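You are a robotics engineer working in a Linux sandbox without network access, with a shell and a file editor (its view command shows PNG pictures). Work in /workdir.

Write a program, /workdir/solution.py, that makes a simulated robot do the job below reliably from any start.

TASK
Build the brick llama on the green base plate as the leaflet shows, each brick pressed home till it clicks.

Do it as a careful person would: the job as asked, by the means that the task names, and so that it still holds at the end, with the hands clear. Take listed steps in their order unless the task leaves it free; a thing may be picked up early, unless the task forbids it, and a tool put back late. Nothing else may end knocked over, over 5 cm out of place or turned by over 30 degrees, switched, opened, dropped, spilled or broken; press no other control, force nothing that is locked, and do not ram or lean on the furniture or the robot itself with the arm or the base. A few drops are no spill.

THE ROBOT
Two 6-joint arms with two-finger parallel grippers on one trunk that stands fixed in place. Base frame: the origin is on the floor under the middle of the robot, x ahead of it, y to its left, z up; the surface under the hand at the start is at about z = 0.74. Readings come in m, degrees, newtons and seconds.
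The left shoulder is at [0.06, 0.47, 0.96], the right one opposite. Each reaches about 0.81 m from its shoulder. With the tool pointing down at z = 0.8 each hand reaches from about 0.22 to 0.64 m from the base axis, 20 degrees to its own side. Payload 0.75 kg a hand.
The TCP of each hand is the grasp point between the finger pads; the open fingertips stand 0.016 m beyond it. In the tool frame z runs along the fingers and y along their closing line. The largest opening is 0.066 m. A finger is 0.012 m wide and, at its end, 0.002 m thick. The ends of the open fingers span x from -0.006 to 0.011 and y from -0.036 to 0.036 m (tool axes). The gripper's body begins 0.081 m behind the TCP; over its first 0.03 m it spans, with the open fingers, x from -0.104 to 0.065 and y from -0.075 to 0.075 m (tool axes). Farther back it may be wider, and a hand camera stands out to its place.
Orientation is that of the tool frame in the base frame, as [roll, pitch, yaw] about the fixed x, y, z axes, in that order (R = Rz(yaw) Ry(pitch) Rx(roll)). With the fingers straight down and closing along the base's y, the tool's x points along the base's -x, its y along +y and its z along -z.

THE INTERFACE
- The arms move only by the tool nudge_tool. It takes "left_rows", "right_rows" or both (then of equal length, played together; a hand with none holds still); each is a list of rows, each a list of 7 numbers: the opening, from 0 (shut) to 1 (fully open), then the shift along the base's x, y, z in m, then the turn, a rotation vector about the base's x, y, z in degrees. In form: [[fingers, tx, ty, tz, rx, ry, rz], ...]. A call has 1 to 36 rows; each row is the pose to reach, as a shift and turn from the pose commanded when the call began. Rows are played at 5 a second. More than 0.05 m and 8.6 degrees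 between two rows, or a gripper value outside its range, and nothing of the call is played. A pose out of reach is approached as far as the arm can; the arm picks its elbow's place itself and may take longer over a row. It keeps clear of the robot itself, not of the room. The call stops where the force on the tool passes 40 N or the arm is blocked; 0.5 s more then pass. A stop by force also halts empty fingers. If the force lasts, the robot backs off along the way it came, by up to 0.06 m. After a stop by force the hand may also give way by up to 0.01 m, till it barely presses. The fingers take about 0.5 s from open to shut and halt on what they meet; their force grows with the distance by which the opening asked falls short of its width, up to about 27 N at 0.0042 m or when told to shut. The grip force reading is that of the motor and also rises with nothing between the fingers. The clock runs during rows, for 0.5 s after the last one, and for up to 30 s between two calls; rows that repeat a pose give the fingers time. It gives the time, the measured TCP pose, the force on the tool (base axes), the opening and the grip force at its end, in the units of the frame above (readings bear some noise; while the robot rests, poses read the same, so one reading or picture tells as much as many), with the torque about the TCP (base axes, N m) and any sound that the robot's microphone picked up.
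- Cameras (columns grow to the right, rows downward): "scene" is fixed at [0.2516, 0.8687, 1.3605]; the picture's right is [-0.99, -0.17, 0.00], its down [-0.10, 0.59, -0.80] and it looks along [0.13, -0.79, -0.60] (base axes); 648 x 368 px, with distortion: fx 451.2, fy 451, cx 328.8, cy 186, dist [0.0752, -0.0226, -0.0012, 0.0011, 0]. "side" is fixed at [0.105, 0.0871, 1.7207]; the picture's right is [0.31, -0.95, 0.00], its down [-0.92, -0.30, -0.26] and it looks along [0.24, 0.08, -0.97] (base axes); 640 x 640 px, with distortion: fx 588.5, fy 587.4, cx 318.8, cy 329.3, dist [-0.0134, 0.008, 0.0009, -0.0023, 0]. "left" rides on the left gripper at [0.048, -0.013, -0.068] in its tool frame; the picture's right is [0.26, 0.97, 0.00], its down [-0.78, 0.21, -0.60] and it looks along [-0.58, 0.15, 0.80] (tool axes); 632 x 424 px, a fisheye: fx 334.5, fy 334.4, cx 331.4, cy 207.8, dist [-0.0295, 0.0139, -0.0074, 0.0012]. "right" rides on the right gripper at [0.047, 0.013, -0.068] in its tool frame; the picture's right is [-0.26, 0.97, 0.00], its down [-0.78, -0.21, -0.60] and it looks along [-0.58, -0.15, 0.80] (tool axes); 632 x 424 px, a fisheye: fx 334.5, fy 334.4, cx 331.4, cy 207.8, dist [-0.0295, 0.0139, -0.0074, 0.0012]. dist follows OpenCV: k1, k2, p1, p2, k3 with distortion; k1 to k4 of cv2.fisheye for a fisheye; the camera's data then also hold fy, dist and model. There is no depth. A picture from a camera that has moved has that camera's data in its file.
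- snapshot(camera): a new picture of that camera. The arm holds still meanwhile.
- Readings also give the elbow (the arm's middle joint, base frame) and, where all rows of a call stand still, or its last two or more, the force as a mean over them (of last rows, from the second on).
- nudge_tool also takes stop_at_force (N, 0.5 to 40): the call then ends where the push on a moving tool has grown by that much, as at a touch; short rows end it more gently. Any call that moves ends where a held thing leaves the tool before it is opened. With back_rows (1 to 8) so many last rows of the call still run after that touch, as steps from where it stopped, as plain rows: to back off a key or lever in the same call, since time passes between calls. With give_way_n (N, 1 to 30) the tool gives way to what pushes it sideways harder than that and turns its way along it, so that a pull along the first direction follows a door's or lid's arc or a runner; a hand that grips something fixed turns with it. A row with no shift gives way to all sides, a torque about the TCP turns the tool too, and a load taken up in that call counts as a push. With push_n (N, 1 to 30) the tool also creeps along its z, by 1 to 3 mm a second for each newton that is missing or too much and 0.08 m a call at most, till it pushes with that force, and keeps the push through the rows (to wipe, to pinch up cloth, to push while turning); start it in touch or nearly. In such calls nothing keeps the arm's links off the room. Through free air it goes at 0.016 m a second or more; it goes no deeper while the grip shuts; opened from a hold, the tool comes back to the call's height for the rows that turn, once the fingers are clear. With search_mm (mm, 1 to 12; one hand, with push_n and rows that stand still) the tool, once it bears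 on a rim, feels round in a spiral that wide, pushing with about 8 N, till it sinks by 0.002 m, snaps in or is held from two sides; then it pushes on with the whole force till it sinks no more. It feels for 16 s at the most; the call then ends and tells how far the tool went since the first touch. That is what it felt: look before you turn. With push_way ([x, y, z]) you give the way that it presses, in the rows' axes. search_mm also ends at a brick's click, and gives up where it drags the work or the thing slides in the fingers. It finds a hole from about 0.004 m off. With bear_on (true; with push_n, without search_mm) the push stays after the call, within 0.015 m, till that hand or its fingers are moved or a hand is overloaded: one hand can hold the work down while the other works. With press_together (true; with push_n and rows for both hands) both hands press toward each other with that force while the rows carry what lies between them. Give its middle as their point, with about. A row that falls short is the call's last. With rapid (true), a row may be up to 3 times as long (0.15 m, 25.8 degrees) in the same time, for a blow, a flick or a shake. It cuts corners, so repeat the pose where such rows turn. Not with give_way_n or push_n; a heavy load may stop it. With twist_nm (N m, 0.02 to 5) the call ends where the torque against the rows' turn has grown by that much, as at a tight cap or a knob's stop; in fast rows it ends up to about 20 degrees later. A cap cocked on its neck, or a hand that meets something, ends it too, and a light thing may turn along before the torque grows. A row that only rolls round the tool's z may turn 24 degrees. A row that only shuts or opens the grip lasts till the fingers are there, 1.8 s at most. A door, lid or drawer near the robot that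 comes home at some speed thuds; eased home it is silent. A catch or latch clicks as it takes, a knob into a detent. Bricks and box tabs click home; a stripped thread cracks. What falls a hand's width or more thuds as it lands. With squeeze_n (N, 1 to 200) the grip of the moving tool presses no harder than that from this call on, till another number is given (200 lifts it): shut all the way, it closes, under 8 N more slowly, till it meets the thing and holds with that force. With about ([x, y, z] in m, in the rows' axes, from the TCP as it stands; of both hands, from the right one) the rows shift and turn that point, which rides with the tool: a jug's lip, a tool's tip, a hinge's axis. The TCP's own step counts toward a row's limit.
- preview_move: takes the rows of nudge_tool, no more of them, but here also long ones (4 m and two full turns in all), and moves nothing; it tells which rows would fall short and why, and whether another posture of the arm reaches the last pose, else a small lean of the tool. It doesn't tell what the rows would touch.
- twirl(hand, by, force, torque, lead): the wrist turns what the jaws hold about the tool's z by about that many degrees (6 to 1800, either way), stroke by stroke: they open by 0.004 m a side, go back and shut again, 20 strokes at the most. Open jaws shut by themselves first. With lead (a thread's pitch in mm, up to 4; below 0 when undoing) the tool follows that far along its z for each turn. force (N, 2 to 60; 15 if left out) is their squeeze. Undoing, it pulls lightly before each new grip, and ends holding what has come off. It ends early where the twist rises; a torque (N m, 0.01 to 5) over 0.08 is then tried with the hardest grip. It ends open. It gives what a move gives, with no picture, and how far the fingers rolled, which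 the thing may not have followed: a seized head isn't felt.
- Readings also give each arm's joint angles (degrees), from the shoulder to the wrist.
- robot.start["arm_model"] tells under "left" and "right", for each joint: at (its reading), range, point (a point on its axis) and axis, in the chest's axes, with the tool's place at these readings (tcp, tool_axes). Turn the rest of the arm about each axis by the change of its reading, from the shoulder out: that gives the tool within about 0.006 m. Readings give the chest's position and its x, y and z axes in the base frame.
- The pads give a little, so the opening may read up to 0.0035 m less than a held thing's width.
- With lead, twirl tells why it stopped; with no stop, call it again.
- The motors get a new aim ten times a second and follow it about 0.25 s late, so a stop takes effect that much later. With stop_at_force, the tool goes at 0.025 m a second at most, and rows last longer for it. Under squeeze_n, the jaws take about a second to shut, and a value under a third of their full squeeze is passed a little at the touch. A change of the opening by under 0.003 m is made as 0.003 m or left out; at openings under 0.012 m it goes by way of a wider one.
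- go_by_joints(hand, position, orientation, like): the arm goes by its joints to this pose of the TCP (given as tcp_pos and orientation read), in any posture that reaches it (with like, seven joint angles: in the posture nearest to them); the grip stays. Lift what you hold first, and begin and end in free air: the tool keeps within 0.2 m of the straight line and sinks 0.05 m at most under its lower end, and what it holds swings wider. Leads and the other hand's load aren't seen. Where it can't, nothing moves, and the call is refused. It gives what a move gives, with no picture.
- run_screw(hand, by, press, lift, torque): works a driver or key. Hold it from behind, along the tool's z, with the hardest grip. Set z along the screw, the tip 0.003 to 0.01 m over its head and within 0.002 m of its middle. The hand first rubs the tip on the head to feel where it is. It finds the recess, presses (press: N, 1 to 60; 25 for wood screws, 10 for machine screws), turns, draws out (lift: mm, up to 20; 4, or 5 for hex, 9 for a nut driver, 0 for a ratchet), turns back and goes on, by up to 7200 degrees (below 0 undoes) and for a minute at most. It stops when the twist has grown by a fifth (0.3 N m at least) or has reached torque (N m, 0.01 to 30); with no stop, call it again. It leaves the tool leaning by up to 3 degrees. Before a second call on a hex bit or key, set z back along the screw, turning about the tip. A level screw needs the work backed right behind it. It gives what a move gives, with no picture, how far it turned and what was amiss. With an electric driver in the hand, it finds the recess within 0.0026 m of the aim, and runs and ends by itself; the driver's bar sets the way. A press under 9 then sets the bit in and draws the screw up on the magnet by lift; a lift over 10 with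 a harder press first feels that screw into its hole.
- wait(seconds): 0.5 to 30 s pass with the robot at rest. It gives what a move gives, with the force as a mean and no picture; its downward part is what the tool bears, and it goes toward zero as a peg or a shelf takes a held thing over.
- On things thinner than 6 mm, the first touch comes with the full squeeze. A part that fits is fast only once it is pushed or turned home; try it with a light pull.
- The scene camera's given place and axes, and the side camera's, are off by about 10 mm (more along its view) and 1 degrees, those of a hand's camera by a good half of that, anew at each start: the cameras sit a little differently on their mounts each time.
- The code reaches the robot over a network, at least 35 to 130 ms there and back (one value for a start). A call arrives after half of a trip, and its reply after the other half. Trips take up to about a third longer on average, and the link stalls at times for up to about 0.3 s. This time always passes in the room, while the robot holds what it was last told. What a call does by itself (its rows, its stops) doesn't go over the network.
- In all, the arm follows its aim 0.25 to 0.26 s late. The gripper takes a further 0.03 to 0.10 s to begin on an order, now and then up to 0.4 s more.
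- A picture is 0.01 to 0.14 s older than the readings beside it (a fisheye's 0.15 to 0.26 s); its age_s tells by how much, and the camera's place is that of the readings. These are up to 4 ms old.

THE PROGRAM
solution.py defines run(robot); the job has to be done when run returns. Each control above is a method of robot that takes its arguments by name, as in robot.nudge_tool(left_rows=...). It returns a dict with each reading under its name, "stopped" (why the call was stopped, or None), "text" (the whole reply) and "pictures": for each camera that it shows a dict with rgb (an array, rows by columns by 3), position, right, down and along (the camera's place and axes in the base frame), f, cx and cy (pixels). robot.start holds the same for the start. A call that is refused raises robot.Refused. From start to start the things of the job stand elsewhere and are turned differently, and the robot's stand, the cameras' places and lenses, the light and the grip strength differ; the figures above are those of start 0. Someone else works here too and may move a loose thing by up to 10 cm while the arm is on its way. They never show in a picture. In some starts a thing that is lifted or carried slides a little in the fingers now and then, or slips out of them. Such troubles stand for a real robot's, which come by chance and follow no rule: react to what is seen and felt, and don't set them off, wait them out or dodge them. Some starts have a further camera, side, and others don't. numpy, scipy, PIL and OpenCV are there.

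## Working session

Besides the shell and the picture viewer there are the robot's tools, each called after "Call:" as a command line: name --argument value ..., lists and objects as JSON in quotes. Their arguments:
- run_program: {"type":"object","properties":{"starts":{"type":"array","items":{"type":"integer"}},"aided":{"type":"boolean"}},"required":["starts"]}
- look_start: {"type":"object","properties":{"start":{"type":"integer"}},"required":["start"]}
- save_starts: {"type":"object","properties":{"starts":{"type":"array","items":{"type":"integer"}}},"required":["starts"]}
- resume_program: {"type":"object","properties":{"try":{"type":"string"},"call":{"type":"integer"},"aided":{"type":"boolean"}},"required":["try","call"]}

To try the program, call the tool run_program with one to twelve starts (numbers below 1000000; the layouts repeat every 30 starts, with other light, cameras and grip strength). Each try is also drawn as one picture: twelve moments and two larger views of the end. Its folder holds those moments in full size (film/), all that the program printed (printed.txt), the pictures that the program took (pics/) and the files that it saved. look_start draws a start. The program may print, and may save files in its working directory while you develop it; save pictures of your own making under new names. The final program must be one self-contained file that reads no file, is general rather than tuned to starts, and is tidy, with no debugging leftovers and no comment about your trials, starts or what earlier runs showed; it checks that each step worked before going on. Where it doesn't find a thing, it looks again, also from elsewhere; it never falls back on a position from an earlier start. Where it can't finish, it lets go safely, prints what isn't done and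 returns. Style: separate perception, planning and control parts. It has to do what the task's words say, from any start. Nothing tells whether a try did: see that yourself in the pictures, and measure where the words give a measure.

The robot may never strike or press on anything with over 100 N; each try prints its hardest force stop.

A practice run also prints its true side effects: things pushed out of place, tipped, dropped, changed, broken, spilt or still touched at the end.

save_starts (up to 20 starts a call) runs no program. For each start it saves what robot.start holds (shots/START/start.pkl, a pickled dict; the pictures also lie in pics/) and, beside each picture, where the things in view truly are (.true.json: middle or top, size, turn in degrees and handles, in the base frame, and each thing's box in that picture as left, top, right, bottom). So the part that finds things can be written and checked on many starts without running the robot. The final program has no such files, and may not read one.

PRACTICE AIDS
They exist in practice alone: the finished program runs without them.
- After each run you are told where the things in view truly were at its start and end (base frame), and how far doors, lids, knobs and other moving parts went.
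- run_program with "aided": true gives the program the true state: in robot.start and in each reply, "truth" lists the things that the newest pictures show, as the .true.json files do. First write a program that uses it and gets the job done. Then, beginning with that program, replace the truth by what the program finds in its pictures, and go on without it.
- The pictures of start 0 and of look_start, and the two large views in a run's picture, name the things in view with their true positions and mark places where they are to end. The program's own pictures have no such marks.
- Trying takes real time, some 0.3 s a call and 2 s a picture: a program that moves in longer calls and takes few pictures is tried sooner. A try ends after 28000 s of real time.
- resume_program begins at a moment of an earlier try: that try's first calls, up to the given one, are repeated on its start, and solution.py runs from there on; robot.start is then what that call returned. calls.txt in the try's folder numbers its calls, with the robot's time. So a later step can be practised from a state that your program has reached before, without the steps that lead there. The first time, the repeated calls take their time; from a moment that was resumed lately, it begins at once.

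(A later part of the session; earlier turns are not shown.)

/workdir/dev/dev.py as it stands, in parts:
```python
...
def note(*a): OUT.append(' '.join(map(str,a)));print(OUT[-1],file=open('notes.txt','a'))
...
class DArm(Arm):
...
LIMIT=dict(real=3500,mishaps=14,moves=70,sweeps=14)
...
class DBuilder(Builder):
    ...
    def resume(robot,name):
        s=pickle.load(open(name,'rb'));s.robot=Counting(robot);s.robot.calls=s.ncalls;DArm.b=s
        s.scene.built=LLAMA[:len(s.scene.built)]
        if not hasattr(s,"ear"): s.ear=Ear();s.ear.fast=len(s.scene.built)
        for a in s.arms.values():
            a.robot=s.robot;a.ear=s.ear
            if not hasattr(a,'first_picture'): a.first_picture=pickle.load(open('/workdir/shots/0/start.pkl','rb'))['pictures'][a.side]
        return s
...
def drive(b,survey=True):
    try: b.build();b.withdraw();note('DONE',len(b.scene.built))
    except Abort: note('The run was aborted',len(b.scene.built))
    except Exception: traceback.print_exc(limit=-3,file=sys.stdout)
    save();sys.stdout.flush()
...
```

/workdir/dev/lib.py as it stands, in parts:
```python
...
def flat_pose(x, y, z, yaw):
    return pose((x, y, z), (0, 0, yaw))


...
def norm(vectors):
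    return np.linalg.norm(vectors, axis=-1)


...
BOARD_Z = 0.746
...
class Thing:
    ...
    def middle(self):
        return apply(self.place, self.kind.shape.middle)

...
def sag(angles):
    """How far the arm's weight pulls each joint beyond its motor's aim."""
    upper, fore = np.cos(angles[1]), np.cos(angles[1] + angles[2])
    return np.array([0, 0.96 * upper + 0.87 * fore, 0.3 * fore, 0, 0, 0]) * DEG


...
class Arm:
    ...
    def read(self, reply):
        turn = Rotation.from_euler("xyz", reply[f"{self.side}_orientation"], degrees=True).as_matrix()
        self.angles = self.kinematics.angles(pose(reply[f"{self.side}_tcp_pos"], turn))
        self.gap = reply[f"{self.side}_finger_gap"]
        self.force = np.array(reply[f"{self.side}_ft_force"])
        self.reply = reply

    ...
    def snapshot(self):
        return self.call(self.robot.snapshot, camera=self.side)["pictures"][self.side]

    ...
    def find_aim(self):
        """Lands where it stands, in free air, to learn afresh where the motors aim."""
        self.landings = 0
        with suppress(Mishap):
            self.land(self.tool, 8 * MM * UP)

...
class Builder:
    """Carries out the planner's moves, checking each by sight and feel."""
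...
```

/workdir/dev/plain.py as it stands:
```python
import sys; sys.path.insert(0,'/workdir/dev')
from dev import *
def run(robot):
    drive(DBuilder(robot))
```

```bash
cd /workdir && grep -v "^  #\|    press\|heard: click'" runs/055_start166/notes.txt | cut -c1-200; ls runs/055_start166
```

```text
cal [ 0.79  0.22  0.19 -1.17 -1.86  1.34]  -0.11   1.01   0.58  -0.12   0.24   0.25
cal [ 1.21 -0.07  0.36 -2.13  0.65  3.23]  -0.06   0.80   0.20  -0.35  -0.20  -0.06
misfit ---- leaflet 0.660 missing [] n 15 plate (array([564.34,  34.81, 745.59]), np.float64(65.19871903921577))
c32 t101 r181 left brown 1x2 stage lean 0 skew 0 [464. 107.] -> [500. 120.] head 120
c42 t156 r217 left pink 2x2 stage lean 8 skew 0 [462.  38.] -> [515. 195.] head 120
    held #4 q0.64 moved -0.2 -2.2 -0.9 0.5 0.2 -0.1
c52 t187 r249 left white slope stage lean 0 skew 0 [295.  45.] -> [290. 210.] head -180
c62 t221 r284 left brown 2x2 step 0 lean -24 skew 0 [280. 153.] -> [571.  49.] head 155
c83 t268 r332 left white 2x2 stage lean 8 skew 0 [401. -21.] -> [470.  45.] head -30
c94 t298 r391 left white 2x2 stage lean 8 skew 0 [470.  45.] -> [545. 150.] head 30
c104 t346 r435 left PLATE step 0 lean 30 skew 0 [571.  51.] -> [389.  85.] head -15
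    set down True [ 0.9 -0.2  0.2] [-3.8  6.7  6. ]
c117 t371 r462 left brown 2x2 step 1 lean 8 skew 0 [278. -76.] -> [374.  24.] head -15
c142 t412 r511 left white 2x2 step 2 lean 0 skew 0 [290.  97.] -> [374.  23.] head -15
c160 t445 r546 left white 2x2 step 3 lean 8 skew 0 [545. 150.] -> [392.  84.] head -15
c179 t481 r588 left white 2x6 step 4 lean -8 skew 0 [594. 206.] -> [384.  53.] head -105
c198 t521 r641 left red 2x2 step 5 lean 0 skew 0 [336. 256.] -> [384.  53.] head -15
c218 t556 r685 left white slope step 6 lean 0 skew 0 [290. 210.] -> [375.  22.] head 75
c241 t597 r743 right white 2x3 stage lean 0 skew 0 [437. -79.] -> [305. -75.] head -90
c252 t626 r773 left white 2x3 step 7 lean 8 skew 0 [305. -75.] -> [395.  92.] head 75
c272 t672 r826 left yellow round step 8 lean 0 skew 0 [342. 199.] -> [383.  53.] head -15
c290 t705 r871 left pink 2x2 step 9 lean 0 skew 0 [514. 194.] -> [395. 101.] head -15
c311 t742 r920 right white 2x2 stage lean 8 skew 0 [506. -98.] -> [305. -60.] head -30
c322 t771 r946 left white 2x2 step 10 lean 8 skew 0 [305. -60.] -> [396. 101.] head -14
c341 t810 r992 right beige 2x3 stage lean 16 skew 0 [ 600. -197.] -> [305. -75.] head -90
    held #82 q0.65 moved -2.0 -0.1 0.3 0.0 0.3 -0.1
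c353 t842 r1015 left beige 2x3 step 11 lean 8 skew 0 [305. -75.] -> [397. 108.] head 76
c374 t888 r1062 left brown 1x2 step 12 lean 0 skew 0 [498. 120.] -> [394.  92.] head -105
c392 t925 r1104 left white slope step 13 lean -8 skew 0 [433. 203.] -> [400. 117.] head 75
  look #101 [387.  69.] missing [] True
  look #102 [387.  69.] missing [] True
DONE 14
calls.txt
film
film.png
log.pkl
notes.txt
pics
printed.txt
shots.pkl
solution.py
state_032.pkl
state_042.pkl
state_052.pkl
state_062.pkl
state_083.pkl
state_094.pkl
state_104.pkl
state_117.pkl
state_142.pkl
state_160.pkl
state_179.pkl
state_198.pkl
state_218.pkl
state_241.pkl
state_252.pkl
state_272.pkl
state_290.pkl
state_311.pkl
state_322.pkl
state_341.pkl
state_353.pkl
state_374.pkl
state_392.pkl
```

```bash
cd /workdir && cat > solution.py <<'E'
import numpy as np
def run(robot):
    s=robot.start
    print('tcp',s['left_tcp_pos'],s['left_orientation'],s['left_finger_gap'],s['clock'])
    for cam in ('side','scene'):
        r=robot.snapshot(camera=cam)
        print(cam,[(t['centre']) for t in r.get('truth',[]) if 'white two-by-two brick' in t['name']])
E
```

```text
(no output)
```

Call:
resume_program --try "054_start166" --call 108 --aided true

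```text
start 166: the program ran to its end; ended at 351 s after 2 calls; force stops 0; side effects: llama is still touched; llama does not stay where it was left; picture: runs/056_start166/film.png
truly, at the start (base frame, m): green base plate middle [0.565, 0.032, 0.751], turned 65.0 degrees; brown two-by-two brick middle [0.281, 0.153, 0.758], turned 165.0 degrees; brown two-by-two brick middle [0.277, -0.077, 0.758], turned -50.0 degrees; white two-by-two brick middle [0.4, -0.023, 0.758], turned -56.0 degrees; white two-by-two brick middle [0.506, -0.1, 0.758], turned 21.0 degrees; white two-by-six brick middle [0.596, 0.202, 0.758], turned -53.0 degrees; white two-by-two sloped brick middle [0.435, 0.201, 0.758], turned 48.0 degrees; red two-by-two brick middle [0.338, 0.257, 0.756], turned 151.0 degrees; white two-by-three brick middle [0.436, -0.081, 0.758], turned -166.0 degrees; yellow round brick middle [0.344, 0.198, 0.758], turned -2.0 degrees; pink two-by-two brick middle [0.462, 0.036, 0.758], turned 41.0 degrees; white two-by-two brick middle [0.29, 0.096, 0.758], turned 15.0 degrees; beige two-by-three brick middle [0.599, -0.2, 0.758], turned -13.0 degrees; white two-by-two sloped brick middle [0.294, 0.044, 0.758], turned -82.0 degrees; brown one-by-two brick middle [0.465, 0.105, 0.758], turned 173.0 degrees; folded teal t-shirt middle [0.455, -0.39, 0.771], turned -89.0 degrees
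truly, at the end (base frame, m): green base plate middle [0.385, 0.07, 0.791], turned 75.0 degrees; brown two-by-two brick middle [0.39, 0.086, 0.804], turned -16.0 degrees; brown two-by-two brick middle [0.277, -0.077, 0.758], turned -50.0 degrees; white two-by-two brick middle [0.306, 0.15, 0.758], turned -90.0 degrees; white two-by-two brick middle [0.506, -0.1, 0.758], turned 21.0 degrees; white two-by-six brick middle [0.596, 0.202, 0.758], turned -53.0 degrees; white two-by-two sloped brick middle [0.435, 0.201, 0.758], turned 48.0 degrees; red two-by-two brick middle [0.338, 0.257, 0.756], turned 151.0 degrees; white two-by-three brick middle [0.436, -0.081, 0.758], turned -166.0 degrees; yellow round brick middle [0.344, 0.198, 0.758], turned -2.0 degrees; pink two-by-two brick middle [0.516, 0.192, 0.758], turned -61.0 degrees; white two-by-two brick middle [0.377, 0.095, 0.758], turned 30.0 degrees; beige two-by-three brick middle [0.599, -0.2, 0.758], turned -13.0 degrees; white two-by-two sloped brick middle [0.291, 0.21, 0.758], turned 90.0 degrees; brown one-by-two brick middle [0.5, 0.118, 0.758], turned -61.0 degrees; blue play board middle [0.562, 0.005, 0.743], turned -89.0 degrees
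truly, parts that move: linen box right latch turns from 0 (shut) to 120 (open) degrees: 118 at the start, 118 to 118 on the way, 118 at the end
tcp [0.3835, 0.078, 0.8198] [-178.8, 30.7, 165.5] 0.0304 351.1
side [[0.306, 0.15, 0.758], [0.506, -0.1, 0.758], [0.377, 0.095, 0.758]]
scene [[0.306, 0.15, 0.758], [0.506, -0.1, 0.758], [0.377, 0.095, 0.758]]
```

Call:
resume_program --try "054_start166" --call 102 --aided true

```text
start 166: the program ran to its end; ended at 336 s after 2 calls; force stops 0; side effects: none; picture: runs/057_start166/film.png
truly, at the start (base frame, m): green base plate middle [0.565, 0.032, 0.751], turned 65.0 degrees; brown two-by-two brick middle [0.281, 0.153, 0.758], turned 165.0 degrees; brown two-by-two brick middle [0.277, -0.077, 0.758], turned -50.0 degrees; white two-by-two brick middle [0.4, -0.023, 0.758], turned -56.0 degrees; white two-by-two brick middle [0.506, -0.1, 0.758], turned 21.0 degrees; white two-by-six brick middle [0.596, 0.202, 0.758], turned -53.0 degrees; white two-by-two sloped brick middle [0.435, 0.201, 0.758], turned 48.0 degrees; red two-by-two brick middle [0.338, 0.257, 0.756], turned 151.0 degrees; white two-by-three brick middle [0.436, -0.081, 0.758], turned -166.0 degrees; yellow round brick middle [0.344, 0.198, 0.758], turned -2.0 degrees; pink two-by-two brick middle [0.462, 0.036, 0.758], turned 41.0 degrees; white two-by-two brick middle [0.29, 0.096, 0.758], turned 15.0 degrees; beige two-by-three brick middle [0.599, -0.2, 0.758], turned -13.0 degrees; white two-by-two sloped brick middle [0.294, 0.044, 0.758], turned -82.0 degrees; brown one-by-two brick middle [0.465, 0.105, 0.758], turned 173.0 degrees; folded teal t-shirt middle [0.455, -0.39, 0.771], turned -89.0 degrees
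truly, at the end (base frame, m): green base plate middle [0.566, 0.031, 0.751], turned 65.0 degrees; brown two-by-two brick middle [0.573, 0.046, 0.764], turned -25.0 degrees; brown two-by-two brick middle [0.277, -0.077, 0.758], turned -50.0 degrees; white two-by-two brick middle [0.306, 0.15, 0.758], turned -90.0 degrees; white two-by-two brick middle [0.506, -0.1, 0.758], turned 21.0 degrees; white two-by-six brick middle [0.596, 0.202, 0.758], turned -53.0 degrees; white two-by-two sloped brick middle [0.435, 0.201, 0.758], turned 48.0 degrees; red two-by-two brick middle [0.338, 0.257, 0.756], turned 151.0 degrees; white two-by-three brick middle [0.436, -0.081, 0.758], turned -166.0 degrees; yellow round brick middle [0.344, 0.198, 0.758], turned -2.0 degrees; pink two-by-two brick middle [0.516, 0.192, 0.758], turned -61.0 degrees; white two-by-two brick middle [0.29, 0.096, 0.758], turned 15.0 degrees; beige two-by-three brick middle [0.599, -0.2, 0.758], turned -13.0 degrees; white two-by-two sloped brick middle [0.291, 0.21, 0.758], turned 90.0 degrees; brown one-by-two brick middle [0.5, 0.118, 0.758], turned -61.0 degrees; folded teal t-shirt middle [0.455, -0.39, 0.771], turned -89.0 degrees
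truly, parts that move: linen box right latch turns from 0 (shut) to 120 (open) degrees: 118 at the start, 118 to 118 on the way, 118 at the end
tcp [0.3047, 0.1436, 0.8118] [179.4, 8.1, 90.7] 0.0514 335.5
side [[0.306, 0.15, 0.758], [0.506, -0.1, 0.758], [0.29, 0.096, 0.758]]
scene [[0.306, 0.15, 0.758], [0.506, -0.1, 0.758], [0.29, 0.096, 0.758]]
```

Call:
resume_program --try "054_start166" --call 104 --aided true

```text
start 166: the program ran to its end; ended at 340 s after 2 calls; force stops 0; side effects: none; picture: runs/058_start166/film.png
truly, at the start (base frame, m): green base plate middle [0.565, 0.032, 0.751], turned 65.0 degrees; brown two-by-two brick middle [0.281, 0.153, 0.758], turned 165.0 degrees; brown two-by-two brick middle [0.277, -0.077, 0.758], turned -50.0 degrees; white two-by-two brick middle [0.4, -0.023, 0.758], turned -56.0 degrees; white two-by-two brick middle [0.506, -0.1, 0.758], turned 21.0 degrees; white two-by-six brick middle [0.596, 0.202, 0.758], turned -53.0 degrees; white two-by-two sloped brick middle [0.435, 0.201, 0.758], turned 48.0 degrees; red two-by-two brick middle [0.338, 0.257, 0.756], turned 151.0 degrees; white two-by-three brick middle [0.436, -0.081, 0.758], turned -166.0 degrees; yellow round brick middle [0.344, 0.198, 0.758], turned -2.0 degrees; pink two-by-two brick middle [0.462, 0.036, 0.758], turned 41.0 degrees; white two-by-two brick middle [0.29, 0.096, 0.758], turned 15.0 degrees; beige two-by-three brick middle [0.599, -0.2, 0.758], turned -13.0 degrees; white two-by-two sloped brick middle [0.294, 0.044, 0.758], turned -82.0 degrees; brown one-by-two brick middle [0.465, 0.105, 0.758], turned 173.0 degrees; folded teal t-shirt middle [0.455, -0.39, 0.771], turned -89.0 degrees
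truly, at the end (base frame, m): green base plate middle [0.566, 0.031, 0.751], turned 65.0 degrees; brown two-by-two brick middle [0.573, 0.046, 0.764], turned -25.0 degrees; brown two-by-two brick middle [0.277, -0.077, 0.758], turned -50.0 degrees; white two-by-two brick middle [0.306, 0.15, 0.758], turned -90.0 degrees; white two-by-two brick middle [0.506, -0.1, 0.758], turned 21.0 degrees; white two-by-six brick middle [0.596, 0.202, 0.758], turned -53.0 degrees; white two-by-two sloped brick middle [0.435, 0.201, 0.758], turned 48.0 degrees; red two-by-two brick middle [0.338, 0.257, 0.756], turned 151.0 degrees; white two-by-three brick middle [0.436, -0.081, 0.758], turned -166.0 degrees; yellow round brick middle [0.344, 0.198, 0.758], turned -2.0 degrees; pink two-by-two brick middle [0.516, 0.192, 0.758], turned -61.0 degrees; white two-by-two brick middle [0.377, 0.095, 0.758], turned 30.0 degrees; beige two-by-three brick middle [0.599, -0.2, 0.758], turned -13.0 degrees; white two-by-two sloped brick middle [0.291, 0.21, 0.758], turned 90.0 degrees; brown one-by-two brick middle [0.5, 0.118, 0.758], turned -61.0 degrees; blue play board middle [0.562, 0.005, 0.743], turned -89.0 degrees
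tcp [0.5392, 0.0544, 0.8324] [-179.8, 31.2, 156.0] 0.0514 339.9
side [[0.306, 0.15, 0.758], [0.506, -0.1, 0.758], [0.377, 0.095, 0.758]]
scene [[0.306, 0.15, 0.758], [0.506, -0.1, 0.758], [0.377, 0.095, 0.758]]
```

```bash
cd /workdir && cat > dev/s166.py <<'E'
from dev import *
def setup(robot):
    b=DBuilder.resume(robot,'/workdir/runs/055_start166/state_104.pkl')
    for a in b.arms.values(): a.read(robot.start);a.aim=a.angles-0.75*sag(a.angles);a.landings=0;a.opening=a.gap
    for t in b.scene.loose:
        if str(t.kind)=='white 2x2' and norm(t.middle[:2]-[0.545,0.15])<0.02: t.place=flat_pose(0.306,0.152,BOARD_Z,0)
    b.arm=b.arms['left'];b.arm.find_aim()
    keep=Builder.set_down_plate
    def sdp(s,goal):
        r=keep(s,goal);note('    set down',r,DArm.le.round(1),s.arm.force);return r
    DBuilder.set_down_plate=sdp
    return b
E
cat > solution.py <<'E'
import sys; sys.path.insert(0,'/workdir/dev')
from s166 import *
def run(robot):
    b=setup(robot);LIMIT['moves']=5
    DBuilder.site_is_taken=lambda s,site,keep=Builder.site_is_taken,n=[0]:(n.append(0),len(n)>2 and keep(s,site))[1]
    drive(b)
E
```

```text
(no output)
```

Call:
resume_program --try "054_start166" --call 104

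```text
start 166: the program ran to its end; ended at 611 s after 108 calls; force stops 0; side effects: none; picture: runs/059_start166/film.png
truly, at the start (base frame, m): green base plate middle [0.565, 0.032, 0.751], turned 65.0 degrees; brown two-by-two brick middle [0.281, 0.153, 0.758], turned 165.0 degrees; brown two-by-two brick middle [0.277, -0.077, 0.758], turned -50.0 degrees; white two-by-two brick middle [0.4, -0.023, 0.758], turned -56.0 degrees; white two-by-two brick middle [0.506, -0.1, 0.758], turned 21.0 degrees; white two-by-six brick middle [0.596, 0.202, 0.758], turned -53.0 degrees; white two-by-two sloped brick middle [0.435, 0.201, 0.758], turned 48.0 degrees; red two-by-two brick middle [0.338, 0.257, 0.756], turned 151.0 degrees; white two-by-three brick middle [0.436, -0.081, 0.758], turned -166.0 degrees; yellow round brick middle [0.344, 0.198, 0.758], turned -2.0 degrees; pink two-by-two brick middle [0.462, 0.036, 0.758], turned 41.0 degrees; white two-by-two brick middle [0.29, 0.096, 0.758], turned 15.0 degrees; beige two-by-three brick middle [0.599, -0.2, 0.758], turned -13.0 degrees; white two-by-two sloped brick middle [0.294, 0.044, 0.758], turned -82.0 degrees; brown one-by-two brick middle [0.465, 0.105, 0.758], turned 173.0 degrees; folded teal t-shirt middle [0.455, -0.39, 0.771], turned -89.0 degrees
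truly, at the end (base frame, m): green base plate middle [0.386, 0.068, 0.751], turned 75.0 degrees; brown two-by-two brick middle [0.39, 0.083, 0.764], turned -15.0 degrees; brown two-by-two brick middle [0.374, 0.022, 0.764], turned -15.0 degrees; white two-by-two brick middle [0.373, 0.022, 0.783], turned -15.0 degrees; white two-by-two brick middle [0.506, -0.1, 0.758], turned 21.0 degrees; white two-by-six brick middle [0.596, 0.202, 0.758], turned -53.0 degrees; white two-by-two sloped brick middle [0.435, 0.201, 0.758], turned 48.0 degrees; red two-by-two brick middle [0.338, 0.257, 0.756], turned 151.0 degrees; white two-by-three brick middle [0.436, -0.081, 0.758], turned -166.0 degrees; yellow round brick middle [0.344, 0.198, 0.758], turned -2.0 degrees; pink two-by-two brick middle [0.516, 0.192, 0.758], turned -61.0 degrees; white two-by-two brick middle [0.29, 0.074, 0.758], turned -1.0 degrees; beige two-by-three brick middle [0.599, -0.2, 0.758], turned -13.0 degrees; white two-by-two sloped brick middle [0.291, 0.21, 0.758], turned 90.0 degrees; brown one-by-two brick middle [0.5, 0.118, 0.758], turned -61.0 degrees; blue play board middle [0.562, 0.005, 0.743], turned -89.0 degrees
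moves 5 pics 33 pops 1 looks 11 real 362
Mishap: something lies where the plate was to go.
The run was aborted 3
```

```bash
cd /workdir && grep -v "^  #\|    press\|heard: click'" runs/059_start166/notes.txt | cut -c1-200
```

```text
c105 t343 r8 left PLATE step 0 lean 30 skew 0 [571.  51.] -> [389.  85.] head -15
    set down False [ 8.8 -4.5 21.1] [-2.8  7.2 19.6]
    held #3 q0.56 moved 0.4 2.7 1.1 11.6 -1.2 -0.6
    set down True [ 0.6  1.6 -0.2] [-2.8  1.   7.7]
sweep c121 missing [] True
  look #5 [389.  85.] missing [] True
  look #6 [389.  85.] missing [] True
  look #7 [320.  20.] missing [] True
  look #8 [490.  20.] missing [] True
  look #9 [320. 190.] missing [] True
  look #10 [490. 190.] missing [] True
  look #11 [ 320. -150.] missing [] True
  look #12 [ 490. -150.] missing [] True
  look #13 [320. 360.] missing [] True
  look #14 [490. 360.] missing [] True
Mishap: something lies where the plate was to go.
c145 t478 r182 left white 2x2 stage lean 0 skew 0 [377.  96.] -> [290.  75.] head -90
c155 t503 r216 left PLATE step 0 lean 30 skew 0 [573.  52.] -> [389.  85.] head -15
  look #17 [385.  70.] missing [] True
    set down True [ 0.5 -0.8  0.5] [-2.9  3.4  2.3]
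c169 t535 r262 left brown 2x2 step 1 lean 8 skew 0 [278. -76.] -> [374.  23.] head -15
    t568 press ['heard: pop']
c194 t576 r321 left white 2x2 step 2 lean 0 skew 0 [306. 150.] -> [373.  24.] head -15
The run was aborted 3
```

```bash
cd /workdir && cat > solution.py <<'E'
import sys; sys.path.insert(0,'/workdir/dev')
from s166 import *
def run(robot):
    b=setup(robot);LIMIT['moves']=3
    drive(b)
E
```

```text
(no output)
```

Call:
resume_program --try "054_start166" --call 104

```text
start 166: the program ran to its end; ended at 410 s after 23 calls; force stops 0; side effects: none; picture: runs/060_start166/film.png
truly, at the start (base frame, m): green base plate middle [0.565, 0.032, 0.751], turned 65.0 degrees; brown two-by-two brick middle [0.281, 0.153, 0.758], turned 165.0 degrees; brown two-by-two brick middle [0.277, -0.077, 0.758], turned -50.0 degrees; white two-by-two brick middle [0.4, -0.023, 0.758], turned -56.0 degrees; white two-by-two brick middle [0.506, -0.1, 0.758], turned 21.0 degrees; white two-by-six brick middle [0.596, 0.202, 0.758], turned -53.0 degrees; white two-by-two sloped brick middle [0.435, 0.201, 0.758], turned 48.0 degrees; red two-by-two brick middle [0.338, 0.257, 0.756], turned 151.0 degrees; white two-by-three brick middle [0.436, -0.081, 0.758], turned -166.0 degrees; yellow round brick middle [0.344, 0.198, 0.758], turned -2.0 degrees; pink two-by-two brick middle [0.462, 0.036, 0.758], turned 41.0 degrees; white two-by-two brick middle [0.29, 0.096, 0.758], turned 15.0 degrees; beige two-by-three brick middle [0.599, -0.2, 0.758], turned -13.0 degrees; white two-by-two sloped brick middle [0.294, 0.044, 0.758], turned -82.0 degrees; brown one-by-two brick middle [0.465, 0.105, 0.758], turned 173.0 degrees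; folded teal t-shirt middle [0.455, -0.39, 0.771], turned -89.0 degrees
truly, at the end (base frame, m): green base plate middle [0.566, 0.031, 0.751], turned 65.0 degrees; brown two-by-two brick middle [0.573, 0.046, 0.764], turned -25.0 degrees; brown two-by-two brick middle [0.277, -0.077, 0.758], turned -50.0 degrees; white two-by-two brick middle [0.306, 0.15, 0.758], turned -90.0 degrees; white two-by-two brick middle [0.506, -0.1, 0.758], turned 21.0 degrees; white two-by-six brick middle [0.596, 0.202, 0.758], turned -53.0 degrees; white two-by-two sloped brick middle [0.435, 0.201, 0.758], turned 48.0 degrees; red two-by-two brick middle [0.338, 0.257, 0.756], turned 151.0 degrees; white two-by-three brick middle [0.436, -0.081, 0.758], turned -166.0 degrees; yellow round brick middle [0.344, 0.198, 0.758], turned -2.0 degrees; pink two-by-two brick middle [0.516, 0.192, 0.758], turned -61.0 degrees; white two-by-two brick middle [0.29, 0.076, 0.758], turned 89.0 degrees; beige two-by-three brick middle [0.599, -0.2, 0.758], turned -13.0 degrees; white two-by-two sloped brick middle [0.291, 0.21, 0.758], turned 90.0 degrees; brown one-by-two brick middle [0.5, 0.118, 0.758], turned -61.0 degrees; blue play board middle [0.562, 0.005, 0.743], turned -89.0 degrees
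moves 3 pics 5 pops 0 looks 1 real 98
The run was aborted 1
```

```bash
cd /workdir && grep -v "^  #\|    press\|heard: click'" runs/060_start166/notes.txt | cut -c1-200; cp dev/plain.py solution.py; cp dev/lib.py dev/cand_061.py
```

```text
c105 t343 r8 left PLATE step 0 lean 30 skew 0 [571.  51.] -> [389.  85.] head -15
  look #1 [385.  70.] missing [] True
c107 t347 r18 left white 2x2 stage lean -8 skew 0 [377.  97.] -> [470.  45.] head 150
c117 t379 r56 left white 2x2 stage lean 8 skew 0 [470.  45.] -> [290.  75.] head -180
The run was aborted 1
```

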